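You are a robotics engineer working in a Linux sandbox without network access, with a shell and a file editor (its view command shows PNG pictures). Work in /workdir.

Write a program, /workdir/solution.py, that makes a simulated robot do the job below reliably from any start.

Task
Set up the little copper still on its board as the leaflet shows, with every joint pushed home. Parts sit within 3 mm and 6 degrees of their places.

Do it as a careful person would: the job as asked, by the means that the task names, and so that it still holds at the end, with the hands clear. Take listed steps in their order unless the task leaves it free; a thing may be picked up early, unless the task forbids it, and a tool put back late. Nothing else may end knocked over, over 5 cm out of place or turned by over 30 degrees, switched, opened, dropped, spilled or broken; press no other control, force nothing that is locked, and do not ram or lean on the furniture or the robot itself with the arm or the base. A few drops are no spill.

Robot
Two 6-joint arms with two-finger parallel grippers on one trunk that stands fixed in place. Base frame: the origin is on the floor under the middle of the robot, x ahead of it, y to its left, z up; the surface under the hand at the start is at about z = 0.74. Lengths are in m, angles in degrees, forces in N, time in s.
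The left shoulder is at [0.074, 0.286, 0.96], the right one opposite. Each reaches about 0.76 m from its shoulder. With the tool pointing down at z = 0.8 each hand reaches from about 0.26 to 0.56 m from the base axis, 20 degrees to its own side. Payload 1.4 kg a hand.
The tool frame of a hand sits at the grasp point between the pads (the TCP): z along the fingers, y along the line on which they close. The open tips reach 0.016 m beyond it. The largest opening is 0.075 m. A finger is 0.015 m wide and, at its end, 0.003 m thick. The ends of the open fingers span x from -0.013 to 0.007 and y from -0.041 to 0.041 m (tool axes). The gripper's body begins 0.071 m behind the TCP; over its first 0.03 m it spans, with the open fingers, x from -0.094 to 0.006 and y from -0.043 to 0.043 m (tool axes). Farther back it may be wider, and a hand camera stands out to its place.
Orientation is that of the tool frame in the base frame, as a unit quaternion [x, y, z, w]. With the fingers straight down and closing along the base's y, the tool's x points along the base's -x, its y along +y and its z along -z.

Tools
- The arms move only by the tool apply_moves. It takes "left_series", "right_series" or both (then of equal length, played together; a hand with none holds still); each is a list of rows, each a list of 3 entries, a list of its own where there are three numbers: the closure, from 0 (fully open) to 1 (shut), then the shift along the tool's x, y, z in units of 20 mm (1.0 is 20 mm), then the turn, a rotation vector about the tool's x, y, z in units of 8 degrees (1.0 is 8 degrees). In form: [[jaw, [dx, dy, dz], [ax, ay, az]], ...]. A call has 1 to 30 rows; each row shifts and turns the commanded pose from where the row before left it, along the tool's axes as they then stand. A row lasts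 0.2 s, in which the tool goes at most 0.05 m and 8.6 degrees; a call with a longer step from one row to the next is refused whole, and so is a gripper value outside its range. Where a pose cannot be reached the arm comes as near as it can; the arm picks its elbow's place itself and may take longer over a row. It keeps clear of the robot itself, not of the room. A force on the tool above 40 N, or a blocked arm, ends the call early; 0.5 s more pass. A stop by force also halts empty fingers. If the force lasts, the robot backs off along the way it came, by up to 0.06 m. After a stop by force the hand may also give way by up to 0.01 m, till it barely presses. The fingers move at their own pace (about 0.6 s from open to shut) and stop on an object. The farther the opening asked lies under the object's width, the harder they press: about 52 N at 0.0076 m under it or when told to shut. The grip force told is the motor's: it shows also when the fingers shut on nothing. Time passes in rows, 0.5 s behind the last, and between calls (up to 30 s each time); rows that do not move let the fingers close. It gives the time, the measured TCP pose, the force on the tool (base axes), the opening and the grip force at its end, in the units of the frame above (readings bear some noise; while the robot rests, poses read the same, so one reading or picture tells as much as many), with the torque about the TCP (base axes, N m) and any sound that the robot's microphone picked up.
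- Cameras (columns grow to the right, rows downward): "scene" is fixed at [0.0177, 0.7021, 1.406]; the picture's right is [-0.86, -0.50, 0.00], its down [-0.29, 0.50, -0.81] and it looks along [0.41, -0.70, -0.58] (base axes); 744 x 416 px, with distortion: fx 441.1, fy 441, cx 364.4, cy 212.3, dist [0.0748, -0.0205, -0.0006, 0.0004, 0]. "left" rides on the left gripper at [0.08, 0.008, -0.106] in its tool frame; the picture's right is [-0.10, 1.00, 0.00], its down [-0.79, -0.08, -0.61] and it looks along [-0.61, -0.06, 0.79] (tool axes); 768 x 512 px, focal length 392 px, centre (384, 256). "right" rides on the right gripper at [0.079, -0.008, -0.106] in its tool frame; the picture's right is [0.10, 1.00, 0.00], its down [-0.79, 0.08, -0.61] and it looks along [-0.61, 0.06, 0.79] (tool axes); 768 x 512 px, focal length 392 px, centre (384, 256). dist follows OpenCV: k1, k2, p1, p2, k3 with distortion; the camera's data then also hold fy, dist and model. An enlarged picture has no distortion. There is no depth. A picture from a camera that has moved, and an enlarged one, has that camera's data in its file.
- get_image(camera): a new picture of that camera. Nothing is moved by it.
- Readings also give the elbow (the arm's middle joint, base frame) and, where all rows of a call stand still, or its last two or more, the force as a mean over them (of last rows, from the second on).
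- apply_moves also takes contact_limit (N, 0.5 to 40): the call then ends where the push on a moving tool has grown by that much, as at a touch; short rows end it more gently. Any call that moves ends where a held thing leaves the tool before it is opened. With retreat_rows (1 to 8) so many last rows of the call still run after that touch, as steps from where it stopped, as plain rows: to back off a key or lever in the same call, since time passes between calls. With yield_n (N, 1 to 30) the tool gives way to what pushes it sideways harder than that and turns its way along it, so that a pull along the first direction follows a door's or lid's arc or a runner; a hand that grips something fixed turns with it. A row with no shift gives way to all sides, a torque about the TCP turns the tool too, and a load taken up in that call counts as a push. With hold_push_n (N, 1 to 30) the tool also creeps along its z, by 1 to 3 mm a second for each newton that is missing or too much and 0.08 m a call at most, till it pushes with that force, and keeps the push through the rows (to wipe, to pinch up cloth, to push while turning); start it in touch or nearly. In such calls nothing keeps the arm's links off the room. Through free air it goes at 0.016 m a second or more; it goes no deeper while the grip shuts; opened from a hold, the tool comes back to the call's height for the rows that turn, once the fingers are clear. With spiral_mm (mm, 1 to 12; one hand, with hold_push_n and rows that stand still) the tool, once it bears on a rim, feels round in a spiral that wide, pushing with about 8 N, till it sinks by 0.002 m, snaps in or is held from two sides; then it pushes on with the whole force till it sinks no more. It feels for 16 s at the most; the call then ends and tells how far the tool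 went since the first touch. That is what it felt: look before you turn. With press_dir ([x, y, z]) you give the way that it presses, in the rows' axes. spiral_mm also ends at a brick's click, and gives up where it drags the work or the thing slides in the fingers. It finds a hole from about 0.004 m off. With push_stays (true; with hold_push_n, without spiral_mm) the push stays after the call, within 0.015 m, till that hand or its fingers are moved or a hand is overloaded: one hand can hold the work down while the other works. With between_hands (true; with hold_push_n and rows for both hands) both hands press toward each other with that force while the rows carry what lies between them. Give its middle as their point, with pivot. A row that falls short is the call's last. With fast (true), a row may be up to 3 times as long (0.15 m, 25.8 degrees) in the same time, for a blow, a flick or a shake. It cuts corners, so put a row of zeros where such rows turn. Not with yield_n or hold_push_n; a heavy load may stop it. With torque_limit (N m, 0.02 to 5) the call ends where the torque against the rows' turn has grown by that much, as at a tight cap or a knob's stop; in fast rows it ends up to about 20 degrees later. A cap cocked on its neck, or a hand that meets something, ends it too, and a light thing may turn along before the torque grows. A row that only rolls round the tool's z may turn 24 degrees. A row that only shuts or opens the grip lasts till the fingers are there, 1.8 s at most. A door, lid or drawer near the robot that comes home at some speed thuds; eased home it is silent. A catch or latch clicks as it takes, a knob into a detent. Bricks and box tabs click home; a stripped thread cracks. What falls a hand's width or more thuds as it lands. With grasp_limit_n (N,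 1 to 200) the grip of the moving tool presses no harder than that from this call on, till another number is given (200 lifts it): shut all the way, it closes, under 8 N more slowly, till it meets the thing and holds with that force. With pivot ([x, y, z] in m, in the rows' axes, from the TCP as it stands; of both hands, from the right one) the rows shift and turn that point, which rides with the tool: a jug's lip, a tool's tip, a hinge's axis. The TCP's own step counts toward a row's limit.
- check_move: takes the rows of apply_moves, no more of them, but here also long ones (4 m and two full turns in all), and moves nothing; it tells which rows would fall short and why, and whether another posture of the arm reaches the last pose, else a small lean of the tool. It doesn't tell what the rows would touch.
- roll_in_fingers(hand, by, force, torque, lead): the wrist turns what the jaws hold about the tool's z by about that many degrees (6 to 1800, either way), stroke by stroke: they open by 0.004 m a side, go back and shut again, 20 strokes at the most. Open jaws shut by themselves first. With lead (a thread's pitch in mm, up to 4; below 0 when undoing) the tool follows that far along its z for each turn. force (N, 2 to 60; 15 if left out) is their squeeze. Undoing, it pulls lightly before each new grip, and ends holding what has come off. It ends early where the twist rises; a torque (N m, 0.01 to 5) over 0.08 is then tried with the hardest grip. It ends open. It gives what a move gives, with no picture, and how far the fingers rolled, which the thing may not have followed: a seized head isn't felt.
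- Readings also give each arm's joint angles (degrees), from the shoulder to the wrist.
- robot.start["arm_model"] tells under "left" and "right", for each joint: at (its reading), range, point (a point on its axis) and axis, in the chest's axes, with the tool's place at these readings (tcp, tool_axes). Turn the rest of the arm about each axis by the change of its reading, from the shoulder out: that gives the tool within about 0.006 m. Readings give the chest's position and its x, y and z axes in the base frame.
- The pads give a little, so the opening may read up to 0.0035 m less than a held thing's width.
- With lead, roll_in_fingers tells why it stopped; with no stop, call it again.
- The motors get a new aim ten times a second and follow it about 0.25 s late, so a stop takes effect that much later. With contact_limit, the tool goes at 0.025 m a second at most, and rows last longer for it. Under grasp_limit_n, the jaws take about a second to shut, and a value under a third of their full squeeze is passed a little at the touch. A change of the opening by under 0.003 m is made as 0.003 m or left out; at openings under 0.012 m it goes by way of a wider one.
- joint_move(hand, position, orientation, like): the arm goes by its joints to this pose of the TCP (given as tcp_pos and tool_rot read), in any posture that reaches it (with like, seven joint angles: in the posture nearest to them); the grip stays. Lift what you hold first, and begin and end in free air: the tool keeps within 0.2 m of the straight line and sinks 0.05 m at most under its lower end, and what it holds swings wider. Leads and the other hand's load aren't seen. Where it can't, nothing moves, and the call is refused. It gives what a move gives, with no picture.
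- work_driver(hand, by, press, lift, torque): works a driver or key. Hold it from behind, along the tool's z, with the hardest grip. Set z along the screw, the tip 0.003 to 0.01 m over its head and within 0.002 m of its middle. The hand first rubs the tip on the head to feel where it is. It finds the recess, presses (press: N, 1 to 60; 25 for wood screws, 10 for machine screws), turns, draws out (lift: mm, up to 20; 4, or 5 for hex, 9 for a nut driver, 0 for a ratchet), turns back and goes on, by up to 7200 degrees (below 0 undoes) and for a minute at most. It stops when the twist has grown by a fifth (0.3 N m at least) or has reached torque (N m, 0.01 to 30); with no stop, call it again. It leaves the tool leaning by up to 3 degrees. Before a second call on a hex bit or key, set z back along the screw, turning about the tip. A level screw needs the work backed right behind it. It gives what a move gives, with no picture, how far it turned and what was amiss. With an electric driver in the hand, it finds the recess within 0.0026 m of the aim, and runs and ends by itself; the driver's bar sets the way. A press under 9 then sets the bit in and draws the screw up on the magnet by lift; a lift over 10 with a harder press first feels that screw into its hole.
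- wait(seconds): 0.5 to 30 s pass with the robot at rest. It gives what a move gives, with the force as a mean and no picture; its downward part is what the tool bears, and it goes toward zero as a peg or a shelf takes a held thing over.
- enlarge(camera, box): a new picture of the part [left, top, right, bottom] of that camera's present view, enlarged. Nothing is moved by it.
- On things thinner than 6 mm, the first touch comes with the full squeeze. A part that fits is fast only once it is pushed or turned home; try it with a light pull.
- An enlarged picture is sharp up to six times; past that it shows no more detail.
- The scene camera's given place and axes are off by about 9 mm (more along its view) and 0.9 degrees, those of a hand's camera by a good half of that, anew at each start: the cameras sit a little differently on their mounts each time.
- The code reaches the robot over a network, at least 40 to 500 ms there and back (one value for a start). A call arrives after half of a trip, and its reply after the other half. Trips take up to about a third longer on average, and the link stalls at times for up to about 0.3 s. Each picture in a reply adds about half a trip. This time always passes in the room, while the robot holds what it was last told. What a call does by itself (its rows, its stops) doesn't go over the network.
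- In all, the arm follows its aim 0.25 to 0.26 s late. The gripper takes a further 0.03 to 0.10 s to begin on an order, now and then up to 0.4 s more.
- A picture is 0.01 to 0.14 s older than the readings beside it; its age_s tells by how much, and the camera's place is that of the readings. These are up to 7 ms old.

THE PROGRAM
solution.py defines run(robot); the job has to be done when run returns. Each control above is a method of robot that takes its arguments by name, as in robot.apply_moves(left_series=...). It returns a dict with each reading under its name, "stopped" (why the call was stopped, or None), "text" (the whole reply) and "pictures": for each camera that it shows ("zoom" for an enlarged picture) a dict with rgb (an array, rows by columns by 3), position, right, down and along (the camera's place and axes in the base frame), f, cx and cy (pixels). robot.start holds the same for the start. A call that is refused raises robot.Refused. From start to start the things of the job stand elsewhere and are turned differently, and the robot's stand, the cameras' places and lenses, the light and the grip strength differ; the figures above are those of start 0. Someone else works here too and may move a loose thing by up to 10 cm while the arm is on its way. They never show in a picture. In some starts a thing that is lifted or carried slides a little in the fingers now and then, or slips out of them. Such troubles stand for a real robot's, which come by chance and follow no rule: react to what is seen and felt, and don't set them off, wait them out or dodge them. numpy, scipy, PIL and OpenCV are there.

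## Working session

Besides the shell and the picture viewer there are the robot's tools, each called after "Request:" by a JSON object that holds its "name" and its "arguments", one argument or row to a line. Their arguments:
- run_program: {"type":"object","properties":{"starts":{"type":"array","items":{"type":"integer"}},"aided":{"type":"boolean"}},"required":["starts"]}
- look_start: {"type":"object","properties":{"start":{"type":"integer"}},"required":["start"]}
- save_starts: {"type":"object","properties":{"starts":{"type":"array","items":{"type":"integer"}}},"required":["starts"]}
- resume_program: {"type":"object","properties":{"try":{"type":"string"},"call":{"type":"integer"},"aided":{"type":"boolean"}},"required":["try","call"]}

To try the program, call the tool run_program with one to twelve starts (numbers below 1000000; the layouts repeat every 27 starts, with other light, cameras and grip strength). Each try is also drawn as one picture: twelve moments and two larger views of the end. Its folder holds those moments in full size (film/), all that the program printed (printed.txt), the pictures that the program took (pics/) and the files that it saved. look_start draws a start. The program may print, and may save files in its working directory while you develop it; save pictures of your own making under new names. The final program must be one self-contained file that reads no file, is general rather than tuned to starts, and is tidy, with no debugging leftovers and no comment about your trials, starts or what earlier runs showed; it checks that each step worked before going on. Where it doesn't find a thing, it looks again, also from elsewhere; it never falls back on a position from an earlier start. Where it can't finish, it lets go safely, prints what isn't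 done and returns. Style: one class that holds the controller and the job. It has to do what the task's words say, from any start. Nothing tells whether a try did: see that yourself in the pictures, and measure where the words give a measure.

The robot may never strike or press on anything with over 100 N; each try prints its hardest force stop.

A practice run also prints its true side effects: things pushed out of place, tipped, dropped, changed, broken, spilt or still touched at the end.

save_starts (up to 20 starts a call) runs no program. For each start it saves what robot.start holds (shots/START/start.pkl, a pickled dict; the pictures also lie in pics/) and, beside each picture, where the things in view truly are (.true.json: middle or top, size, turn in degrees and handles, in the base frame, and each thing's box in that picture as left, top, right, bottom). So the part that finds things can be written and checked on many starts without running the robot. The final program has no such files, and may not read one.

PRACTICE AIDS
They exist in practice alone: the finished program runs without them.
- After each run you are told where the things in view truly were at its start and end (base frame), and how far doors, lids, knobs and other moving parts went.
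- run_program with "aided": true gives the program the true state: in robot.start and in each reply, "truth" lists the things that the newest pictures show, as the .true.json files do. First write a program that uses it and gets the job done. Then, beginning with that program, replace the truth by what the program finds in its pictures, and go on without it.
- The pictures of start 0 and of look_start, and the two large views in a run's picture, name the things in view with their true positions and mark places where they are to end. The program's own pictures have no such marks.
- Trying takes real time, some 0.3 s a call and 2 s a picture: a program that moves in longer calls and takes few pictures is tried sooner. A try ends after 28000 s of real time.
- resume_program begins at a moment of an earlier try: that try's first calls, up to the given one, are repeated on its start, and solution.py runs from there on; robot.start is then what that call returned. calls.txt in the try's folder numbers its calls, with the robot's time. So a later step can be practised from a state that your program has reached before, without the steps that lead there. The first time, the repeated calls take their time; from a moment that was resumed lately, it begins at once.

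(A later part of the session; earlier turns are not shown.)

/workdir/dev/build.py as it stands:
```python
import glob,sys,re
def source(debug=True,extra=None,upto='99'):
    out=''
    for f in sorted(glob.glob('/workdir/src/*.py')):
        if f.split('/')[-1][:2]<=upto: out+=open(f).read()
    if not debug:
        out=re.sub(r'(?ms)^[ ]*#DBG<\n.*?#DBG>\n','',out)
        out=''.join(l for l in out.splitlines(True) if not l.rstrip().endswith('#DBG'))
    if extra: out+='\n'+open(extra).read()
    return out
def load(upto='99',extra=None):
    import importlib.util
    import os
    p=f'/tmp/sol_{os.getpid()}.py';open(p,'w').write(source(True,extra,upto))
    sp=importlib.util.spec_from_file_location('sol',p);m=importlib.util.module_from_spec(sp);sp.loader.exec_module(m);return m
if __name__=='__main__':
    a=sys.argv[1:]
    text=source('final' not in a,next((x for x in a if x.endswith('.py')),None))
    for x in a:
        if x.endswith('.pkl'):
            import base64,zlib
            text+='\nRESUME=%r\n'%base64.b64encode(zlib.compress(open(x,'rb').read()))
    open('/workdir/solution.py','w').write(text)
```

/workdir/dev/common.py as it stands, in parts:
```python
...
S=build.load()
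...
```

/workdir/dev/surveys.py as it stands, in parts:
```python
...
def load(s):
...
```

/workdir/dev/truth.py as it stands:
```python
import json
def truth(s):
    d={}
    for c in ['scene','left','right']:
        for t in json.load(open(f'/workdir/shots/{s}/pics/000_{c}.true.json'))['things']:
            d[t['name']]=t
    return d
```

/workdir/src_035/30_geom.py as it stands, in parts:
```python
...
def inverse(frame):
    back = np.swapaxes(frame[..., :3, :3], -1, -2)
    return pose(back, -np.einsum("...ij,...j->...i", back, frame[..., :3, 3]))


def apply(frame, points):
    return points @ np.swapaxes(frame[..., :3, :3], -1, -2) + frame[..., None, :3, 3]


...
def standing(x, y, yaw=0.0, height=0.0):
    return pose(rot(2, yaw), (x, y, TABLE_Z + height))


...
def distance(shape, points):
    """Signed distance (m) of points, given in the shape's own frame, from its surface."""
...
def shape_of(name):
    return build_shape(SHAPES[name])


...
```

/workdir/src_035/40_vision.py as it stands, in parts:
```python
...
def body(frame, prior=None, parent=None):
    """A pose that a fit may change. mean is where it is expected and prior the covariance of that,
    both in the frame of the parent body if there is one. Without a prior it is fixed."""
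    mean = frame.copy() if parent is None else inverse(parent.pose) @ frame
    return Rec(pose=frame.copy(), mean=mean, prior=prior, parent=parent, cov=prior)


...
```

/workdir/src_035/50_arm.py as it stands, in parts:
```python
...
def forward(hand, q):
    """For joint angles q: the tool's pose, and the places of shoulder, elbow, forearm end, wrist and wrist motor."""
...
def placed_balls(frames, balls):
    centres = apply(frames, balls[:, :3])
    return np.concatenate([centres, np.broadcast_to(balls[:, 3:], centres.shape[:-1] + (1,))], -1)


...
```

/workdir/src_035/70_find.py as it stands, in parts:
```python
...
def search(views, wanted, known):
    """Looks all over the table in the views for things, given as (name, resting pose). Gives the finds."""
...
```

```bash
cd /workdir && grep -l "would meet" runs/*/log.txt | head -30; echo; grep -h "would meet" runs/*/log.txt | cut -c1-420 | head -40; cat src/95_debug.py | head -60
```

```text
runs/006_start0/log.txt
runs/015_start2/log.txt
runs/015_start8/log.txt
runs/017_start19/log.txt
runs/022_start32/log.txt
runs/035_start4029/log.txt

{'stopped': None, 'text': "left hand would fall short: row 2, 3, 4 (row 2: the arm would meet the robot's body; short by 0.003 m and 0.0 degrees; no clear posture reaches the last pose from here)", 'left hand would fall short': "row 2, 3, 4 (row 2: the arm would meet the robot's body; short by 0.003 m and 0.0 degrees; no clear posture reaches the last pose from here)", 'pictures': {}}
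[812 1134s]    call apply_moves {} stopped:  | left hand out of reach, approached as far as the arm can: row 30 (row 30: the arm would meet the other arm; short by 0.012 m and 5.0 degrees)
[813 1135s]    call apply_moves {} stopped:  | left hand out of reach, approached as far as the arm can: row 1 (row 1: the arm would meet the other arm; short by 0.015 m and 7.0 degrees)
[814 1136s]    call apply_moves {} stopped:  | left hand out of reach, approached as far as the arm can: row 4 (row 4: the arm would meet the other arm; short by 0.005 m and 3.0 degrees)
[815 1138s]    call apply_moves {} stopped:  | left hand out of reach, approached as far as the arm can: row 2 (row 2: the arm would meet the other arm; short by 0.005 m and 3.0 degrees)
[816 1138s]    call apply_moves {} stopped:  | left hand out of reach, approached as far as the arm can: row 2 (row 2: the arm would meet the other arm; short by 0.004 m and 3.0 degrees)
[817 1140s]    call apply_moves {} stopped:  | right hand out of reach, approached as far as the arm can: row 3 (row 3: the arm would meet the other arm; short by 0.005 m and 0.0 degrees)
[819 1144s]    call apply_moves {} stopped:  | left hand out of reach, approached as far as the arm can: row 4 (row 4: the arm would meet the other arm; short by 0.012 m and 5.0 degrees)
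[820 1144s]    call apply_moves {} stopped:  | left hand out of reach, approached as far as the arm can: row 2 (row 2: the arm would meet the other arm; short by 0.006 m and 3.0 degrees)
[821 1146s]    call apply_moves {} stopped:  | left hand out of reach, approached as far as the arm can: row 2 (row 2: the arm would meet the other arm; short by 0.006 m and 3.0 degrees)
[822 1146s]    call apply_moves {} stopped:  | left hand out of reach, approached as far as the arm can: row 2 (row 2: the arm would meet the other arm; short by 0.007 m and 3.0 degrees)
[823 1148s]    call apply_moves {} stopped:  | right hand out of reach, approached as far as the arm can: row 7 (row 7: the arm would meet the other arm; short by 0.007 m and 0.0 degrees)
[828 1159s]    call apply_moves {} stopped:  | left hand out of reach, approached as far as the arm can: row 1 (row 1: the arm would meet the other arm; short by 0.003 m and 0.0 degrees)
[829 1167s]    call apply_moves {} stopped:  | left hand out of reach, approached as far as the arm can: row 1 (row 1: the arm would meet the other arm; short by 0.004 m and 0.0 degrees)
[830 1174s]    call apply_moves {} stopped:  | left hand out of reach, approached as far as the arm can: row 2 (row 2: the arm would meet the other arm; short by 0.006 m and 0.0 degrees)
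[831 1180s]    call apply_moves {} stopped:  | left hand out of reach, approached as far as the arm can: row 2 (row 2: the arm would meet the other arm; short by 0.007 m and 0.0 degrees)
[832 1184s]    call apply_moves {} stopped:  | left hand out of reach, approached as far as the arm can: row 2 (row 2: the arm would meet the other arm; short by 0.006 m and 0.0 degrees)
[833 1187s]    call apply_moves {} stopped:  | left hand out of reach, approached as far as the arm can: row 1 (row 1: the arm would meet the other arm; short by 0.004 m and 0.0 degrees)
[834 1194s]    call apply_moves {} stopped:  | left hand out of reach, approached as far as the arm can: row 1 (row 1: the arm would meet the other arm; short by 0.004 m and 0.0 degrees)
[835 1196s]    call apply_moves {} stopped:  | left hand out of reach, approached as far as the arm can: row 1 (row 1: the arm would meet the other arm; short by 0.004 m and 0.0 degrees)
[836 1199s]    call apply_moves {} stopped:  | left hand out of reach, approached as far as the arm can: row 1 (row 1: the arm would meet the other arm; short by 0.004 m and 0.0 degrees)
[837 1203s]    call apply_moves {} stopped:  | left hand out of reach, approached as far as the arm can: row 2 (row 2: the arm would meet the other arm; short by 0.007 m and 0.0 degrees)
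[838 1206s]    call apply_moves {} stopped:  | left hand out of reach, approached as far as the arm can: row 2 (row 2: the arm would meet the other arm; short by 0.006 m and 0.0 degrees)
[839 1212s]    call apply_moves {} stopped:  | left hand out of reach, approached as far as the arm can: row 1 (row 1: the arm would meet the other arm; short by 0.003 m and 0.0 degrees)
[1021 1291s]    call apply_moves {'contact_limit': 12} stopped:  | right hand out of reach, approached as far as the arm can: row 3 (row 3: the arm would meet the robot's body; short by 0.006 m and 0.0 degrees)
[1022 1292s]    call apply_moves {} stopped:  | right hand out of reach, approached as far as the arm can: row 2 (row 2: the arm would meet the robot's body; short by 0.006 m and 0.0 degrees)
[1023 1293s]    call apply_moves {} stopped:  | right hand out of reach, approached as far as the arm can: row 1 (row 1: the arm would meet the robot's body; short by 0.003 m and 0.0 degrees)
[1024 1293s]    call apply_moves {} stopped:  | right hand out of reach, approached as far as the arm can: row 1 (row 1: the arm would meet the robot's body; short by 0.003 m and 0.0 degrees)
[1622 2606s]    call apply_moves {} stopped:  | left hand out of reach, approached as far as the arm can: row 1 (row 1: the arm would meet the robot's body; short by 0.003 m and 0.0 degrees)
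[1623 2606s]    call apply_moves {} stopped:  | left hand out of reach, approached as far as the arm can: row 1 (row 1: the arm would meet the robot's body; short by 0.004 m and 0.0 degrees)
[1635 2636s]    call apply_moves {} stopped:  | left hand out of reach, approached as far as the arm can: row 24 (row 24: the arm would meet the robot's body; short by 0.008 m and 1.0 degrees)
[1636 2636s]    call apply_moves {} stopped:  | left hand out of reach, approached as far as the arm can: row 1 (row 1: the arm would meet the robot's body; short by 0.017 m and 0.0 degrees)
[1637 2637s]    call apply_moves {} stopped:  | left hand out of reach, approached as far as the arm can: row 1 (row 1: the arm would meet the robot's body; short by 0.005 m and 0.0 degrees)
[1638 2638s]    call apply_moves {} stopped:  | left hand out of reach, approached as far as the arm can: row 1 (row 1: the arm would meet the robot's body; short by 0.004 m and 0.0 degrees)
[1639 2639s]    call apply_moves {} stopped:  | left hand out of reach, approached as far as the arm can: row 1 (row 1: the arm would meet the robot's body; short by 0.005 m and 0.0 degrees)
[1641 2646s]    call apply_moves {} stopped:  | left hand out of reach, approached as far as the arm can: row 15 (row 15: the arm would meet the robot's body; short by 0.012 m and 0.0 degrees) / the left forearm leant on something, up to 11 N / hardest press of base, trunk or arm so far: 33 N
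[1642 2647s]    call apply_moves {} stopped:  | left hand out of reach, approached as far as the arm can: row 1 (row 1: the arm would meet the robot's body; short by 0.003 m and 0.0 degrees) / hardest press of base, trunk or arm so far: 33 N
[1643 2648s]    call apply_moves {} stopped:  | left hand out of reach, approached as far as the arm can: row 1 (row 1: the arm would meet the robot's body; short by 0.005 m and 0.0 degrees) / hardest press of base, trunk or arm so far: 33 N
[1644 2648s]    call apply_moves {} stopped:  | left hand out of reach, approached as far as the arm can: row 1 (row 1: the arm would meet the robot's body; short by 0.004 m and 0.0 degrees) / hardest press of base, trunk or arm so far: 33 N
[1649 2659s]    call apply_moves {} stopped:  | left hand out of reach, approached as far as the arm can: row 7 (row 7: the arm would meet the robot's body; short by 0.006 m and 0.0 degrees) / the left forearm leant on something, up to 25 N / hardest press of base, trunk or arm so far: 33 N
#DBG<
import os, pickle, time, traceback
np.set_printoptions(precision=2, suppress=True, linewidth=200)
NAMES = {'still board': 'board', 'spirit burner': 'burner', 'iron furnace': 'furnace', 'copper boiler': 'boiler', 'herb sieve': 'sieve', 'copper dome': 'dome', 'tasting cup': 'cup', 'tub stand': 'stand', 'cooling tub': 'tub', 'copper worm': 'worm', 'swan neck': 'neck', 'thermometer': 'thermometer', 'pipe holder': 'pipe holder', 'thermometer holder': 'block', 'leaflet': 'leaflet'}
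D = Rec(calls=0, truth={}, t=0, looks=0, tape=[], quiet=False, draw=True, t0=time.time(), pics=0, push=[])


def yaw_of(frame):
    return np.arctan2(frame[..., 1, 0], frame[..., 0, 0])


def lean_of(frame):
    return np.arccos(np.clip(frame[..., 2, 2], -1, 1))


def log(*a):
    line = "[%d %.0fs] " % (D.calls, D.t) + " ".join(str(np.array(x)) if isinstance(x, (list, tuple)) and x and isinstance(x[0], float) else str(x) for x in a)
    if D.quiet:
        print(line)
    else:
        open("log.txt", "a").write(line + "\n")


def dbg_call(B, control, arguments, reply):
    D.calls += 1
    D.t = reply.get("t", D.t)
    for t in reply.get("truth") or []:
        if t["centre"][1] > -0.8 or t["name"] != "leaflet":
            D.truth[NAMES.get(t["name"], t["name"])] = dict(t, call=D.calls)
    if not D.quiet:
        D.tape.append((control, {k: v for k, v in arguments.items() if "series" not in k},
                       {**{k: v for k, v in reply.items() if k != "pictures"},
                        "pictures": {c: {k: v for k, v in p.items() if k != "rgb"} for c, p in (reply.get("pictures") or {}).items()}}))
    extra = [l for l in reply["text"].splitlines() if not l.startswith(("t:", "left_", "right_", "chest", "truth", "picture", "left joints", "right joints", "stops so far", "stopped in"))]
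    if control in ("apply_moves", "wait") and (reply["stopped"] or extra):
        log("   call", control, {k: v for k, v in arguments.items() if "series" not in k}, "stopped:", (reply["stopped"] or "")[:110], "|", " / ".join(extra)[:400])


def dbg_draw(view, things, scale=1.0):
    im = np.uint8(255 * (view.image[..., ::-1] / np.float32(65280)) ** 0.75)
    im[view.hidden > 0] = im[view.hidden > 0] // 2 + np.uint8([0, 0, 40])
    im = cv2.resize(im, None, fx=scale, fy=scale, interpolation=cv2.INTER_CUBIC)
    near = {n: b for n, b in things.items() if in_sight(view, n, b.pose)}
    for n, b in near.items():
        e = visible_edges(view, n, b.pose, [(m, c.pose, 2e-4) for m, c in near.items() if m != n])
        if len(e.index):
            for p, r in zip((edges_in_view(view, e, b.pose)[0] + .5) * scale - .5, e.rim):
                cv2.circle(im, tuple(int(v) for v in np.round(p * 16)), 11, (0, 255, 0) if r else (255, 0, 255), -1, cv2.LINE_AA, 4)
    return im


def dbg_tile(ims, cols, out):
    w, h = max(i.shape[1] for i in ims), max(i.shape[0] for i in ims)
    W = np.zeros((h * ((len(ims) + cols - 1) // cols), w * cols, 3), np.uint8)
    for k, i in enumerate(ims):
        W[k // cols * h:k // cols * h + i.shape[0], k % cols * w:k % cols * w + i.shape[1]] = i
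    cv2.imwrite(out, W, [cv2.IMWRITE_JPEG_QUALITY, 85])


def dbg_truth(B, name):
```

```bash
cd /workdir/dev && cat > t_body.py <<'EOF'
import pickle, glob, numpy as np, re, sys
np.set_printoptions(precision=0, suppress=True, linewidth=200)
from common import *
for run in ['015_start2','015_start8','017_start19','022_start32','035_start4029']:
    try: tape = pickle.load(open(f'../runs/{run}/tape.pkl','rb'))
    except Exception as e: print(run, e); continue
    last=None
    for k,(c,a,r) in enumerate(tape):
        t=r.get('text','')
        m=re.search(r"(left|right) hand out of reach[^\n]*robot's body",t)
        if m:
            h=m.group(1); q=np.delete(r[h+'_joint angles'],2)
            if last is None or np.abs(q-last).max()>3:
                tool,j=S.forward(h,q*np.pi/180)
                print(run,k+1,h,q,'tcp',tool[:3,3]*1000,'wrist',j[3]*1000,'fore',j[2]*1000, 'lean' if 'leant' in t else '')
            last=q
EOF
python3 t_body.py; grep -h "would meet the robot" ../runs/035_start4029/log.txt | cut -c1-300
```

```text
[223 386s]    call apply_moves {} stopped:  | left hand out of reach, approached as far as the arm can: row 4 (row 4: the arm would meet the robot's body; short by 0.006 m and 0.0 degrees)Traceback (most recent call last):
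  File "/workdir/dev/t_body.py", line 8, in <module>
    for k,(c,a,r) in enumerate(tape):
          ^^^^^^^
ValueError: too many values to unpack (expected 3)
```

```bash
cd /workdir && cat src/20_shapes.py | cut -c1-200; cat dev/common.py
```

```text
# Shapes, in mm, with the origin under the middle of the foot. A lathe is (centre, outline as
# radius and height, rounding of its edges); a box is (low corner, high corner, rounding).
SHAPES = {
    "board": [
        ("box", (-128, -62, 0), (128, 62, 16.6), 1.8),
        ("lathe", (-65, 0), [(52.1, 16), (52.1, 24.5), (49.4, 24.5), (48, 22.7), (48, 16)], 0.3),
        ("lathe", (-65, 0), [(26.1, 16), (26.1, 24.5), (24.1, 24.5), (22.9, 22.8), (22.9, 16)], 0.3),
        ("lathe", (65, 0), [(20.1, 16), (20.1, 24.5), (18.1, 24.5), (16.9, 22.9), (16.9, 16)], 0.3),
        ("lathe", (27, 0), [(0, 16), (4, 16), (4, 25.7), (2, 28), (0, 28)], 0.3),
        ("lathe", (103, 0), [(0, 16), (4, 16), (4, 25.7), (2, 28), (0, 28)], 0.3)],
    "burner": [
        ("lathe", (0, 0), [(0, 0), (21, 0), (22, 1), (22, 19), (17, 23), (7, 23), (7, 29), (3, 29), (3, 35),
                           (0, 35)], 0.3)],
    "cup": [
        ("lathe", (0, 0), [(0, 0), (15.2, 0), (16, 1), (16, 8), (19.8, 40.4), (20.4, 40.4), (20.4, 42.3), (16.4, 42.3),
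                           (16.4, 40), (13, 4), (0, 4)], 0.4)],
    "furnace": [
        ("lathe", (0, 0), [(44, 0), (46, 0), (47, 1), (47, 46), (51, 46), (51, 52), (46, 52), (44, 50.2)], 0.5)],
    "stand": [
        ("box", (-46, -29, 52), (46, 29, 64), 0.7),
        ("box", (-46, -29, 0), (-30, 29, 52), 0.7),
        ("box", (30, -29, 0), (46, 29, 52), 0.7),
        ("hole", (0, 0), [(20.8, 52), (22, 52), (22, 64), (20.8, 64)], 0.2)],
    "boiler": [
        ("lathe", (0, 0), [(0, 0), (41, 0), (43, 2), (43, 8), (48, 8), (48, 11), (50.2, 17.3), (52.5, 24.3),
                           (53.4, 30.2), (52.3, 36.5), (50.1, 43.6), (47, 48.7), (41.8, 53.4), (35, 58.5), (28, 63),
                           (28, 76), (25, 76), (25, 60.6), (20, 60.6), (20, 58), (48, 40), (40, 4), (0, 4)], 0.4)],
    "tub": [
        ("lathe", (0, 0), [(0, 0), (18.5, 0), (20, 1.5), (20, 7.4), (36.8, 7.4), (36.8, 73.5), (39, 73.5), (39, 76.9),
                           (34, 76.9), (34, 11.3), (5, 11.3), (5, 20.2), (3.3, 21.9), (0, 21.9)], 0.4)],
    "sieve": [
        ("lathe", (0, 0), [(0, 0), (23.2, 0), (24.2, 1), (24.2, 3.3), (23.2, 4.1), (4, 4.1), (4, 18), (7, 18),
                           (7, 31.9), (0, 31.9)], 0.3)],
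    "worm": [
        ("lathe", (0, 0), [(5.5, 0), (18, 0), (18, 12), (5.5, 12)], 0.4),
        ("coil", (0, 0), [(14.5, 16), (22.2, 16), (22.2, 63), (14.5, 63)], 3.5),
        ("lathe", (0, 0), [(0, 67), (10.5, 67), (10.5, 82.2), (8.4, 82.2), (6.5, 80.3), (6.5, 70), (0, 70)], 0.4)],
    "dome": [
        ("lathe", (0, 0), [(21, 0), (23.2, 0), (24.5, 1.3), (24.5, 8), (29, 8), (29, 11), (25, 11), (27.7, 15.2),
                           (29.5, 19.6), (30, 23.6), (29.1, 28.6), (27.6, 33.4), (24.8, 37.6), (19.5, 42), (10.5, 49),
                           (10.5, 61), (8.4, 61), (6.5, 59.1), (6.5, 49), (0, 49), (0, 45), (21, 30)], 0.4)],
    "neck": [
        ("lathe", (-65, 0), [(0, 21), (5, 21), (6, 22), (6, 33), (0, 33)], 0.3),
        ("lathe", (65, 0), [(0, 0), (5, 0), (6, 1), (6, 12), (0, 12)], 0.3),
        ("tube", [(-65, 33), (-65, 43), (-64, 49.5), (-59.8, 53.9), (-53, 54.1), (55.1, 37.6), (61.1, 34.3),
                  (64.3, 28.2), (65, 22), (65, 12)], 6.0),
        ("lathe", (-43.2, 0), [(0, 53), (7, 53), (7, 72.9), (5, 72.9), (3.5, 71.5), (3.5, 60), (0, 60)], 0.3)],
    "thermometer": [
        ("lathe", (0, 0), [(0, 0), (2.4, 0), (3.2, 0.8), (3.2, 13), (15, 13), (15, 24), (0, 24)], 0.5)],
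    "pipe holder": [
        ("box", (-84, -22, 0), (84, 22, 18), 0.7),
        ("box", (-84, -22, 18), (-46, 22, 39), 0.7)],
    "block": [
        ("box", (-18, -18, 0), (18, 18, 18), 0.7),
        ("hole", (0, 0), [(4, 4), (5.5, 4), (5.5, 18), (4, 18)], 0.2)],
    "leaflet": [
        ("hull", [(x, y, z) for x in (-210, 210) for y, z in ((-96, 0), (90, 0), (90, 265), (65, 265))], 0.0)],
    "bottle": [
        ("lathe", (0, 0), [(0, 0), (36, 0), (36, 170), (0, 170)], 1.0)],
    "bottles": [
        ("lathe", centre, [(0, 0), (48, 0), (48, 200), (28, 280), (0, 280)], 1.0) for centre in ((0, 0), (18, 90))],
    "platform": [
        ("box", (-162, -435, 54.5), (162, 435, 117.5), 1.0)],
    "haze": [
        ("lathe", (0, 0), [(0, -300), (130, -300), (130, 85), (0, 85)], 0.0)],
    "unknown": [
        ("box", (150, -900, 0), (900, 900, 100), 0.0),
        ("box", (660, -900, 100), (900, 900, 280), 0.0)],
    "palm": [
        ("box", (-96, -44, -85), (6, 44, -59), 0.0),
        ("box", (-94, -16, -104), (-70, 16, -85), 0.0),
        ("lathe", (-44, 0), [(0, -196), (30, -196), (30, -85), (0, -85)], 0.0)],
    "lens": [
        ("box", (-15, -12, -127), (75, 12, -115), 0.0),
        ("box", (68, -22, -131), (97, 22, -102), 0.0)],
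}

# A finger, in the tool's axes with its pad at y = 0: cross-sections as (z, x back, x front, y inner, y outer).
FINGER = [(16, -6.8, 3.6, 0.0, 2.6), (13, -9.7, 5.0, 0.0, 2.8), (6, -15.7, 5.2, 0.0, 3.8), (-2, -21.7, 5.5, 0.0, 5.1),
          (-12, -29.3, 5.5, 0.3, 6.9), (-22, -37.0, 6.0, 0.7, 10.5), (-32, -51.6, 6.0, 1.0, 14.8),
          (-42, -75.0, 6.0, 1.5, 19.1), (-50, -97.0, 6.0, 2.0, 22.1), (-59, -98.0, 6.0, 2.0, 23.5)]
for _name, _sign in (("finger+", 1), ("finger-", -1)):
    SHAPES[_name] = [("hull", [(x, _sign * y, s[0]) for s in pair for x in s[1:3] for y in s[3:5]], 0.0)
                     for pair in zip(FINGER, FINGER[1:])]
import sys,json,glob,time,pickle,os; sys.path.insert(0,'/workdir/dev')
import numpy as np,cv2
import build
from truth import truth
S=build.load()
np.set_printoptions(precision=2,suppress=True,linewidth=170)
NAMES={'still board':'board','spirit burner':'burner','iron furnace':'furnace','copper boiler':'boiler','herb sieve':'sieve','copper dome':'dome','tasting cup':'cup','tub stand':'stand','cooling tub':'tub','copper worm':'worm','swan neck':'neck','thermometer':'thermometer','pipe holder':'pipe holder','thermometer holder':'block','leaflet':'leaflet'}
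def pic(f):
    d=json.load(open(f[:-4]+'.json'));d['rgb']=cv2.imread(f)[...,::-1].copy();return d
def true_poses(s):
    out={}
    for n,t in truth(s).items():
        if n in NAMES and NAMES[n] in S.SHAPES:
            out[NAMES[n]]=S.standing(*t['centre'][:2],np.radians(t['yaw']),t['foot_top_z'][0]-.74)
    return out
def tile(ims,cols,out):
    w=max(i.shape[1] for i in ims);h=max(i.shape[0] for i in ims)
    W=np.zeros((h*((len(ims)+cols-1)//cols),w*cols,3),np.uint8)
    for k,i in enumerate(ims): W[k//cols*h:k//cols*h+i.shape[0],k%cols*w:k%cols*w+i.shape[1]]=i
    cv2.imwrite(out,W)
class Fake:
    class Refused(Exception): pass
    def __init__(s,n): s.start=pickle.load(open(f'/workdir/shots/{n}/start.pkl','rb'))
class End(BaseException): pass
class Replay:
    """Gives the replies of an earlier try in order. loose: pictures are matched in order, other calls get the readings before the next picture."""
    class Refused(Exception): pass
    def __init__(s,run,stop=None,loose=False):
        s.dir=f'/workdir/runs/{run}';s.tape,start,pics=pickle.load(open(s.dir+'/tape.pkl','rb'))
        s.files=sorted(glob.glob(s.dir+'/pics/*.png'));s.k=0;s.stop=stop;s.loose=loose
        s.start=dict(start,pictures={c:dict(p,rgb=np.zeros((512,768,3),np.uint8)) for c,p in pics.items()})
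        s.files=[f for f in s.files if not f.split('/')[-1].startswith('000')]
        s.number={};n=0
        for i,t in enumerate(s.tape):
            for c in t[2]['pictures']: s.number[i,c]=n;n+=1
        assert n==len(s.files),(n,len(s.files))
    def reply(s,i):
        r=s.tape[i][2]
        return dict(r,pictures={c:dict(p,rgb=cv2.imread(s.files[s.number[i,c]])[...,::-1].copy()) for c,p in r['pictures'].items()})
    def __getattr__(s,name):
        def f(**a):
            if s.k>=len(s.tape) or (s.stop and s.k>=s.stop): raise End()
            if s.loose:
                j=next((j for j in range(s.k,len(s.tape)) if s.tape[j][0] in('get_image','enlarge')),None)
                if j is None: raise End()
                if name in('get_image','enlarge'): s.k=j+1;return s.reply(j)
                i=max([i for i in range(j) if s.tape[i][2].get('left_tcp_pos') is not None],default=None)
                return dict(s.start if i is None else s.tape[i][2],pictures={},stopped=None)
            if s.tape[s.k][0]!=name: print('DIVERGED at',s.k,name,s.tape[s.k][0]);raise End()
            s.k+=1;return s.reply(s.k-1)
        return f
def replay(run,stop=None,loose=False,draw=False):
    S.D.quiet=True;S.D.draw=draw;B=S.StillBuilder(Replay(run,stop,loose))
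    try: B.work()
    except End: pass
    except Exception:
        import traceback;traceback.print_exc()
    return B
def state(run,name):
    import sys;sys.modules.setdefault('solution',S)
    S.D.quiet=True;B=S.StillBuilder(Fake(0));st,S.D.truth,_,_=pickle.load(open(f'/workdir/runs/{run}/state_{name}.pkl','rb'));vars(B).update(st);return B
```

```bash
cd /workdir/dev && cat > t_body.py <<'EOF'
import pickle, glob, numpy as np, re, sys
from common import *
np.set_printoptions(precision=0, suppress=True, linewidth=200)
for run in ['015_start2','015_start8','017_start19','022_start32','035_start4029']:
    try: tape = pickle.load(open(f'../runs/{run}/tape.pkl','rb'))[0]
    except Exception as e: print(run, e); continue
    last=None
    for k,(c,a,r) in enumerate(tape):
        t=r.get('text','')
        m=re.search(r"(left|right) hand out of reach[^\n]*robot's body",t)
        if m:
            h=m.group(1); q=np.delete(r[h+'_joint angles'],2)
            if last is None or np.abs(q-last).max()>3:
                tool,j=S.forward(h,q*np.pi/180)
                print(run,k+1,h,q,'tcp',tool[:3,3]*1000,'elbow',j[1]*1000,'fore',j[2]*1000,'wrist',j[3]*1000, 'lean' if 'leant' in t else '')
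            last=q
EOF
python3 t_body.py
```

```text
015_start8 1021 right [ 29.   0. 150.   8. 109.  40.] tcp [ 295. -200.  805.] elbow [  79. -290. 1224.] fore [ 231. -205. 1041.] wrist [ 255. -192.  973.] 
015_start8 1622 left [-10.  -6. 175. -45.  55.   3.] tcp [317. 247. 837.] elbow [  54.  299. 1223.] fore [156. 317. 993.] wrist [216. 328. 950.] 
015_start8 1635 left [ 78.  35. 122. -77. 135.  22.] tcp [ 275. -194.  968.] elbow [  96.  133. 1177.] fore [128. -14. 974.] wrist [143. -85. 987.] 
015_start8 1641 left [ 73.  95.  26. -40. 130.  25.] tcp [ 367. -382.  864.] elbow [144.  30. 939.] fore [ 215. -202.  867.] wrist [ 237. -271.  880.] lean
015_start8 1649 left [ 72. 101.  19. -48. 127.  35.] tcp [ 366. -382.  864.] elbow [146.  35. 908.] fore [ 221. -195.  835.] wrist [ 243. -262.  856.] lean
015_start8 1653 left [ 71. 103.  17. -45. 123.  38.] tcp [ 373. -384.  860.] elbow [152.  38. 902.] fore [ 233. -190.  832.] wrist [ 256. -258.  852.] 
015_start8 1657 left [ 71.  99.  28. -55. 126.  38.] tcp [ 366. -376.  861.] elbow [150.  34. 920.] fore [ 224. -187.  823.] wrist [ 246. -254.  847.] lean
015_start8 1662 left [ 71. 102.  25. -58. 119.  47.] tcp [ 350. -383.  861.] elbow [150.  37. 906.] fore [ 225. -183.  806.] wrist [ 248. -248.  832.] lean
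015_start8 1670 left [ 71. 101.  30. -63. 119.  49.] tcp [ 352. -374.  859.] elbow [152.  36. 910.] fore [ 227. -176.  796.] wrist [ 249. -241.  824.] 
015_start8 1674 left [ 66. 101.  29. -59. 108.  55.] tcp [ 385. -369.  859.] elbow [176.  46. 911.] fore [ 270. -161.  801.] wrist [ 299. -224.  826.] lean
015_start8 1675 left [ 70. 103.  27. -62. 113.  54.] tcp [ 348. -380.  860.] elbow [157.  40. 902.] fore [ 236. -173.  793.] wrist [ 260. -237.  821.] lean
015_start8 1679 left [ 61.  97.  32. -57. 103.  56.] tcp [ 425. -355.  871.] elbow [197.  53. 928.] fore [ 307. -146.  820.] wrist [ 341. -208.  842.] lean
015_start8 1680 left [ 70. 102.  27. -62. 112.  55.] tcp [ 344. -382.  858.] elbow [157.  40. 903.] fore [ 236. -173.  793.] wrist [ 260. -237.  820.] lean
015_start8 1684 left [ 61. 104.  25. -59. 101.  60.] tcp [ 417. -351.  853.] elbow [195.  59. 896.] fore [ 306. -141.  790.] wrist [ 340. -202.  815.] lean
022_start32 36 right [ 23.  41. 127.  51.  87.   4.] tcp [ 164. -245.  775.] elbow [ 237. -225. 1160.] fore [ 339. -182.  933.] wrist [ 296. -200.  876.] 
035_start4029 223 left [ 42.   4. 146.   0. 121.  43.] tcp [322. 143. 824.] elbow [  88.  275. 1223.] fore [ 218.  158. 1042.] wrist [245. 133. 977.] 
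```

```bash
cd /workdir/dev && cat > t_body2.py <<'EOF'
import pickle, glob, numpy as np, re, sys
from common import *
np.set_printoptions(precision=0, suppress=True, linewidth=200)
rows=[]
plat=[("platform",S.standing(0,0))]
for f in sorted(glob.glob('../runs/0[123]*_start*/tape.pkl')):
    run=f.split('/')[2]
    try: tape = pickle.load(open(f,'rb'))[0]
    except Exception as e: continue
    for h in ('left','right'):
        items=[(k,r) for k,(c,a,r) in enumerate(tape) if c=='apply_moves' and r.get(h+'_joint angles') is not None]
        if not items: continue
        q=np.array([np.delete(r[h+'_joint angles'],2) for k,r in items])*np.pi/180
        hit=np.array([bool(re.search(h+r" hand out of reach[^\n]*robot's body",r['text'])) for k,r in items])
        tools=S.forward(h,q)[0]
        balls=S.placed_balls(tools,S.HAND_BALLS)
        local=balls[...,:3]; sh=S.shape_of('platform')
        d=S.distance(sh,S.apply(S.inverse(plat[0][1]),local.reshape(-1,3))).reshape(balls.shape[:2])-balls[...,3]
        for i in range(len(q)):
            if d[i].min()<0.05 or hit[i] or q[i,2]>145*np.pi/180:
                rows.append((run,items[i][0]+1,h,hit[i],d[i].min()*1000,d[i].argmin(),q[i]*180/np.pi,balls[i,d[i].argmin(),:3]*1000))
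pickle.dump(rows,open('/tmp/body.pkl','wb'))
print(len(rows))
for r in rows:
    if r[3] and not (r[0]=='015_start8' and r[1]>1630): print(r)
print()
seen=set()
for r in sorted([r for r in rows if not r[3]],key=lambda r:r[4]):
    if (r[0],r[2]) not in seen:
        seen.add((r[0],r[2])); print(r[0],r[1],r[2],'%.0f'%r[4],r[5],r[6],r[7])
    if len(seen)>22: break
print(); seen=set()
for r in sorted([r for r in rows if not r[3]],key=lambda r:-r[6][2]):
    if (r[0],r[2]) not in seen:
        seen.add((r[0],r[2])); print(r[0],r[1],r[2],'%.0f'%r[4],r[5],r[6],r[7])
    if len(seen)>12: break
EOF
python3 t_body2.py
```

```text
11196
('015_start8', 1622, 'left', np.True_, np.float64(-7.393968693281889), np.int64(23), array([-10.,  -6., 175., -45.,  55.,   3.]), array([177., 275., 830.]))
('015_start8', 1623, 'left', np.True_, np.float64(-7.393968693281889), np.int64(23), array([-10.,  -6., 175., -45.,  55.,   3.]), array([177., 275., 830.]))
('015_start8', 1021, 'right', np.True_, np.float64(-11.862937869670345), np.int64(23), array([ 29.,   0., 150.,   8., 109.,  40.]), array([ 167., -182.,  868.]))
('015_start8', 1022, 'right', np.True_, np.float64(-11.862937869670345), np.int64(23), array([ 29.,   0., 150.,   8., 109.,  40.]), array([ 167., -182.,  868.]))
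('015_start8', 1023, 'right', np.True_, np.float64(-11.862937869670345), np.int64(23), array([ 29.,   0., 150.,   8., 109.,  40.]), array([ 167., -182.,  868.]))
('015_start8', 1024, 'right', np.True_, np.float64(-11.862937869670345), np.int64(23), array([ 29.,   0., 150.,   8., 109.,  40.]), array([ 167., -182.,  868.]))
('022_start32', 36, 'right', np.True_, np.float64(23.68151849728284), np.int64(15), array([ 23.,  41., 127.,  51.,  87.,   4.]), array([ 205., -199.,  826.]))
('035_start4029', 223, 'left', np.True_, np.float64(-1.5830591688060434), np.int64(24), array([ 42.,   4., 146.,   0., 121.,  43.]), array([182., 135., 855.]))

014_start0 656 right -22 24 [-40.   9. 147.   6.  74. -36.] [ 149. -435.  854.]
014_start17 809 right -13 24 [-68.   5. 158.  -4.  77. -44.] [  47. -444.  839.]
015_start8 1621 left -8 23 [-10.  -6. 175. -45.  55.   3.] [176. 275. 830.]
015_start8 1019 right -2 23 [ 29.  -2. 149.  11. 109.  40.] [ 167. -182.  877.]
035_start4029 229 left -2 24 [ 42.   4. 146.   0. 121.  43.] [182. 137. 854.]
015_start7 561 left 2 23 [-38.  14. 146.  20.  91.  20.] [183. 325. 881.]
028_start1020 242 right 4 24 [71. 57. 63. 38. 87. -3.] [188.  94. 869.]
015_start2 210 left 4 23 [-37.  20. 139.  25.  92.  -2.] [159. 366. 884.]
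020_start6 211 left 5 24 [ 40.   6. 147.  -4. 120.  40.] [189. 143. 845.]
030_start2031 300 left 6 24 [ 41.   6. 147.  -4. 121.  41.] [190. 138. 846.]
028_start1023 437 right 6 23 [-14. -20. 160.  -3. 104.  20.] [ 190. -315.  878.]
021_start32 121 left 8 24 [62. 45. 93. 46. 87.  6.] [187.  54. 887.]
027_start24 487 right 8 23 [-13. -15. 162. -10. 105.  21.] [ 192. -311.  861.]
030_start2032 482 left 9 23 [-33.  24. 137.  29.  91.   3.] [170. 351. 888.]
015_start7 675 right 9 24 [-19.  12. 139.  19.  88. -11.] [ 189. -354.  889.]
025_start31 169 right 9 23 [-38.  17. 140.   8.  91.  14.] [ 193. -382.  857.]
035_start4020 538 right 9 23 [-13. -19. 159.  -2. 105.  22.] [ 193. -309.  879.]
021_start34 599 right 10 24 [-19.  12. 139.  19.  89. -10.] [ 190. -353.  889.]
030_start2032 609 right 10 24 [-19.  11. 140.  19.  88. -11.] [ 188. -353.  889.]
030_start2033 239 left 10 24 [ -7.   3. 146.  10.  92.   2.] [194. 327. 882.]
024_start31 163 right 10 23 [-38.  17. 140.   8.  91.  14.] [ 194. -382.  857.]
027_start24 544 left 10 24 [-34.   4. 143.   8.  97.  10.] [194. 388. 884.]
030_start2035 638 right 10 0 [-40.  17. 142.  31.  76. 107.] [ 191. -414.  846.]

015_start8 1620 left -6 23 [-10.  -7. 176. -45.  56.   4.] [178. 273. 831.]
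027_start38 377 right 19 23 [ 28. -42. 166.  -3.  78.  12.] [ 155. -226.  899.]
017_start11 387 right 19 24 [ 45. -43. 165.  11.  84. -28.] [ 155. -266.  898.]
021_start31 722 right 12 24 [ 15.  20. 165. -48.  42. -19.] [ 196. -245.  779.]
019_start14 121 right 72 24 [  4.  24. 164. -68.  58. -13.] [ 256. -274.  778.]
035_start4023 662 right 25 23 [-21.  16. 163. -33. 121.  37.] [ 209. -324.  782.]
035_start4020 745 right 54 11 [ 38. -10. 163. -33.  62. -69.] [ 235. -106.  923.]
020_start11 378 right 28 23 [ 32. -44. 163.  11. 100.  26.] [ 130. -217.  908.]
030_start2033 768 right 38 24 [ 37. -49. 163.   6.  76. -24.] [ 173. -247.  917.]
027_start20 457 right 17 23 [ 55. -34. 163.  -1. 102.  26.] [ 110. -173.  896.]
027_start24 487 right 8 23 [-13. -15. 162. -10. 105.  21.] [ 192. -311.  861.]
027_start41 367 right 15 24 [ 10. -33. 162.  -2.  67. -15.] [ 186. -275.  895.]
027_start22 729 right 42 17 [ 53.  12. 162. -66.  93. -48.] [237. -73. 937.]
```

```bash
cd /workdir && grep -c "out of reach" runs/02[4-9]*/log.txt runs/03*/log.txt | grep -v ":0" ; grep -h "out of reach" runs/02[4-9]*/log.txt runs/03*/log.txt | cut -c1-260 | head -30; python3 - <<'EOF'
import pickle
tape=pickle.load(open('runs/035_start4029/tape.pkl','rb'))[0]
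for k in (221,222,223):
    r=tape[k][2]; print(k+1,tape[k][0],[x for x in r.keys()]); 
print(tape[222][2]['text'][:1500])
EOF
```

```text
runs/035_start4021/log.txt:1
runs/035_start4029/log.txt:1
[159 342s]    call apply_moves {} stopped:  | left hand out of reach, approached as far as the arm can: row 3 (row 3: the arm is stretched; short by 0.005 m and 0.0 degrees)
[223 386s]    call apply_moves {} stopped:  | left hand out of reach, approached as far as the arm can: row 4 (row 4: the arm would meet the robot's body; short by 0.006 m and 0.0 degrees)
222 apply_moves ['stopped', 'text', 't', 'left_tcp_pos', 'left_tool_rot', 'left_contact_force', 'left_mean force', 'left_moment', 'left_gripper_width', 'left_gripper_force', 'left_joint angles', 'left_elbow', 'right_tcp_pos', 'right_tool_rot', 'right_contact_force', 'right_mean force', 'right_moment', 'right_gripper_width', 'right_gripper_force', 'right_joint angles', 'right_elbow', "left joints allow a turn about the tool's z of", 'chest position', 'chest axes', 'truth', 'pictures']
223 apply_moves ['stopped', 'text', 't', 'left_tcp_pos', 'left_tool_rot', 'left_contact_force', 'left_moment', 'left_gripper_width', 'left_gripper_force', 'left_joint angles', 'left_elbow', 'left hand out of reach, approached as far as the arm can', 'right_tcp_pos', 'right_tool_rot', 'right_contact_force', 'right_moment', 'right_gripper_width', 'right_gripper_force', 'right_joint angles', 'right_elbow', "left joints allow a turn about the tool's z of", 'chest position', 'chest axes', 'truth', 'pictures']
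224 get_image ['stopped', 'text', 'taken', 'truth', 'pictures']
t: 385.9
left_tcp_pos: [0.3217, 0.1436, 0.8235]
left_tool_rot: [-0.074, 0.932, 0.021, 0.354]
left_contact_force: [1.0, -0.7, -0.5]
left_moment: [-0.02, 0.02, -0.01]
left_gripper_width: 0.0696
left_gripper_force: 0.0
left_joint angles: [42.0, 3.8, 0.0, 146.1, 0.4, 120.6, 42.9]
left_elbow: [0.088, 0.2751, 1.2231]
left hand out of reach, approached as far as the arm can: row 4 (row 4: the arm would meet the robot's body; short by 0.006 m and 0.0 degrees)
right_tcp_pos: [0.3648, 0.0414, 0.8862]
right_tool_rot: [0.659, -0.569, -0.199, -0.45]
right_contact_force: [-0.3, -0.1, -1.0]
right_moment: [0.0, -0.03, 0.0]
right_gripper_width: 0.0
right_gripper_force: 34.2
right_joint angles: [42.5, 15.4, 0.0, 129.5, -19.9, 64.2, -42.3]
right_elbow: [0.126, -0.2392, 1.2151]
left joints allow a turn about the tool's z of: [0.0, -70.0]
chest position: [-0.0, 0.0001, 0.96]
chest axes: [[1.0, 0.0, 0.0], [0.0, 1.0, 0.0], [0.0, 0.0, 1.0]]
```

```bash
cd /workdir && grep -n "TROUBLE\|stopped: [a-z]" runs/035_start4021/log.txt | cut -c1-330 | grep -v "contact_limit" | head -20; echo; grep -n "TROUBLE\|REFOUND" runs/035_start4025/log.txt | cut -c1-250
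```

```text
68:[121 278s]    call apply_moves {} stopped: stopped in row 26 (left hand): the force on the tool passed its limit at 40 N (the readings are from after the | 
69:[121 278s] TROUBLE advance the left arm met something on its way
70:[123 282s]    call apply_moves {} stopped: stopped in row 3 (left hand): the force on the tool passed its limit at 40 N (the readings are from after the  | 
91:[157 338s] TROUBLE advance the left hand did not get to its place

428:[694 1241s] TROUBLE advance the neck slipped out of the left hand
451:[717 1281s] REFOUND neck [266.79 260.81 747.15] lean 92 TRUE(717) neck rel [ 21.86 323.12] z [-1. 14.] tilt 90 yaw -96.0 est [ 21.07 325.19] lean 92.3
461:[729 1310s] TROUBLE advance the fingers met something on their way to the neck
462:[731 1314s] TROUBLE advance no grasp takes the neck to its place
485:[757 1359s] REFOUND neck [266.26 261.23 747.02] lean 92 TRUE(757) neck rel [ 21.86 323.12] z [-1. 14.] tilt 90 yaw -96.0 est [ 22.17 325.23] lean 91.5
495:[767 1384s] TROUBLE advance the fingers met something on their way to the neck
496:[769 1388s] TROUBLE advance no grasp takes the neck to its place
519:[792 1429s] REFOUND neck [266.35 261.11 746.72] lean 91 TRUE(792) neck rel [ 21.86 323.12] z [-1. 14.] tilt 90 yaw -96.0 est [ 22.81 324.99] lean 91.3
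529:[803 1457s] TROUBLE advance the fingers met something on their way to the neck
530:[805 1461s] TROUBLE advance no grasp takes the neck to its place
553:[829 1504s] REFOUND neck [266.51 261.05 747.64] lean 92 TRUE(829) neck rel [ 21.86 323.12] z [-1. 14.] tilt 90 yaw -96.0 est [ 21.04 325.33] lean 91.7
```

```bash
cd /workdir && sed -n 55,100p runs/035_start4021/log.txt | cut -c1-300
```

```text
[105 234s] plan burner left seat cost 2.28 grasp [ 0.  0. 16.] w 44 pad [-3.  0. 12.] tilt 35 q [-2. 48. 90.  5. 91.  2.] -> [47. 69. 45. 29. 88. -3.] goal [ 0.48 -0.17  0.76] lean 0
[108 251s] sag None [-0.24  0.51  1.73  0.1  -0.11 -0.01]
[109 251s] look 8 ['left'] burn:633/0.81
[109 251s]       left surprise [-0.21 -0.17 -0.19] [-0.01  0.07  0.  ] F [0.6 1.3 1.3] w 59.8
[112 255s] look 9 ['left'] burn:649/0.79
[112 255s]       left surprise [ 0.03  0.02 -0.52] [-0.02  0.04  0.  ] F [-2.  -0.8  0.5] w 59.8
[118 266s] gripped burner width 42.8 of 44.0 [ 0.6  -0.16  1.56  0.44  1.46  1.54]
[120 268s] look 10 ['left'] burn:567/0.84
[120 268s]       left surprise [0. 0. 0.] [0. 0. 0.] F [ 0.5  0.2 -3.1] w 42.8
[120 268s]       grip change [-0.63 -0.17 -1.12] [-0.12 -0.31  0.07] sd [0.3  0.14 0.39] [1.45 0.45 2.07] TRUE(120) burner rel [ -90.21 -496.2 ] z [34. 69.] tilt 1 yaw -132.0 est [ -93.32 -499.44] lean 0.0
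[120 268s] on the pads [-3.  0. 12.] -> [-2.2  -0.21 11.77]
[120 268s] plan burner left seat cost 2.13 grasp [ 0.  0. 16.] w 44 pad [-2.2  -0.21 11.77] tilt 35 q [-2. 44. 88. 12. 91.  2.] -> [47. 70. 43. 31. 88. -2.] goal [ 0.48 -0.17  0.76] lean 0
[120 268s] way burner low_way 97 heights [35 29 30 31 34 36 28 29 53]
[121 278s]    call apply_moves {} stopped: stopped in row 26 (left hand): the force on the tool passed its limit at 40 N (the readings are from after the | 
[121 278s] TROUBLE advance the left arm met something on its way
[123 282s]    call apply_moves {} stopped: stopped in row 3 (left hand): the force on the tool passed its limit at 40 N (the readings are from after the  | 
[123 282s] plan burner left seat cost 3.23 grasp [ 0.  0. 16.] w 44 pad [-2.2  -0.21 11.77] tilt 32 q [28. 86. 13. 48. 90. -4.] -> [ 50.  72.  38.  35. 101.  16.] goal [ 0.48 -0.17  0.76] lean 0
[123 282s] way burner low_way 30 heights [-1  6 17 24 36 49 58 61 53]
[124 287s] sag burner [ 3.55 -2.72  9.18 -0.71 -1.29 -0.11]
[127 298s] sag None [ 1.29 -1.31  0.39  0.07 -0.03 -0.37]
[134 303s] look 11 ['right', 'left'] boar:6123/0.86 boil:621/0.39 pipe:214/0.96 stan:693/0.69 tub:2139/0.74 siev:55/0.42 burn:2069/0.78 worm:275/0.64 neck:232/0.66 cup:588/0.51
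[134 303s]       right surprise [-1.32 -0.66 -0.01] [-0.26 -0.08 -0.28] F [-1.3  0.2  1. ] w 0.0
[134 303s]       left surprise [-0.47  0.96 -1.91] [ 0.41  0.13 -0.2 ] F [ 1.  -2.1 -0.9] w 42.8
[134 303s]       grip change [ 0.41 -0.01 -0.93] [ 0.49 -1.4  -0.02] sd [0.09 0.07 0.11] [1.38 0.2  2.08] TRUE(134) burner rel [-61.64  -1.73] z [50. 86.] tilt 1 yaw -167.0 est [-62.02  -1.86] lean 0.9
[134 303s] line up burner h 35 miss [ 2.54 -2.14  2.81] [0.66 0.43 0.25]
[143 314s] in hand burner 0.60/2095 0.60/2091 0.60/2097 0.60/2099 0.39/2161 0.42/2148 0.60/2083 0.25/2099 0.60/2095 [-0.41 -0.01  0.6  -0.11 -0.25  0.02]
[143 314s] look 12 ['right', 'left'] boar:6085/0.57 boil:618/0.39 pipe:211/0.91 stan:639/0.71 tub:2075/0.62 siev:60/0.51 burn:2077/0.60 worm:235/0.47 neck:251/0.60 cup:612/0.51
[143 314s]       right surprise [-0.12 -0.03  0.14] [-0.04  0.08  0.07] F [-0.5 -0.6  0.2] w 0.0
[143 314s]       left surprise [-0.22  0.75 -2.56] [ 0.44 -0.08 -0.15] F [ 3.3 -4.7 -1.6] w 42.8
[143 314s]       grip change [-0.23 -0.01  0.38] [-0.06 -0.11  0.02] sd [0.17 0.08 0.2 ] [1.38 0.22 2.1 ] TRUE(143) burner rel [-60.3   -3.53] z [47. 83.] tilt 0 yaw -167.0 est [-63.71  -1.34] lean 0.8
[143 314s] line up burner h 35 miss [ 1.05 -1.5   5.33] [-0.55  0.04  0.19]
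[152 327s] look 13 ['right', 'left'] boar:6429/0.86 boil:618/0.38 pipe:215/0.93 stan:753/0.75 tub:2189/0.70 siev:63/0.56 burn:1970/0.77 worm:311/0.69 neck:240/0.69 cup:616/0.52
[152 327s]       right surprise [ 0.22 -0.08 -0.18] [0.01 0.04 0.01] F [-2.2 -0.4  1. ] w 0.0
[152 327s]       left surprise [-0.06  0.59  3.41] [-0.69 -0.17  0.04] F [-3.7  4.5 -0.5] w 42.8
[152 327s]       grip change [ 0.28  0.03 -0.46] [-0.02  0.   -0.02] sd [0.1  0.07 0.11] [1.38 0.21 2.12] TRUE(152) burner rel [-62.62  -1.9 ] z [56. 91.] tilt 1 yaw -167.0 est [-63.12  -1.45] lean 0.6
[152 327s] line up burner h 35 miss [ 1.68 -1.47 -0.71] [ 0.2   0.   -0.06]
[157 338s] TROUBLE advance the left hand did not get to its place
[159 342s]    call apply_moves {} stopped:  | left hand out of reach, approached as far as the arm can: row 3 (row 3: the arm is stretched; short by 0.005 m and 0.0 degrees)
[160 347s] plan burner left table cost 4.63 grasp [ 0.  0. 16.] w 44 pad [-1.4  -0.1  10.52] tilt 30 q [48. 73. 29. 47. 89. -2.] -> [ 50.  30. 123.  -7. 101.  17.] goal [0.34 0.   0.74] lean 0
[160 347s] way burner low_way 93 heights [42 46 49 42 30 30 30 28 35]
[161 364s] sag burner [ 3.8  -1.52 -0.79 -0.53 -0.52 -0.48]
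[163 365s] look 14 ['left'] boar:1085/0.67 boil:767/0.38 pipe:317/0.89 stan:40/0.76 tub:99/0.74 bloc:56/0.26 siev:520/0.69 burn:568/0.88 neck:351/0.76 cup:475/0.62
[163 365s]       left surprise [0.81 1.15 0.24] [0.04 0.   0.02] F [-0.1  0.6 -1.4] w 42.8
[163 365s]       grip change [-0.15 -0.07  0.3 ] [ 0.04  0.1  -0.04] sd [0.25 0.11 0.32] [1.4  0.44 2.13] TRUE(163) burner rel [  99.62 -138.81] z [35. 70.] tilt 0 yaw -166.0 est [  98.57 -140.  ] lean 0.3
[163 365s] way burner low_way 2 heights [35 35 35 35 35 35 35 35 34]
[164 368s] sag burner [-1.06 -0.02 -0.15 -0.12  0.06  0.35]
```

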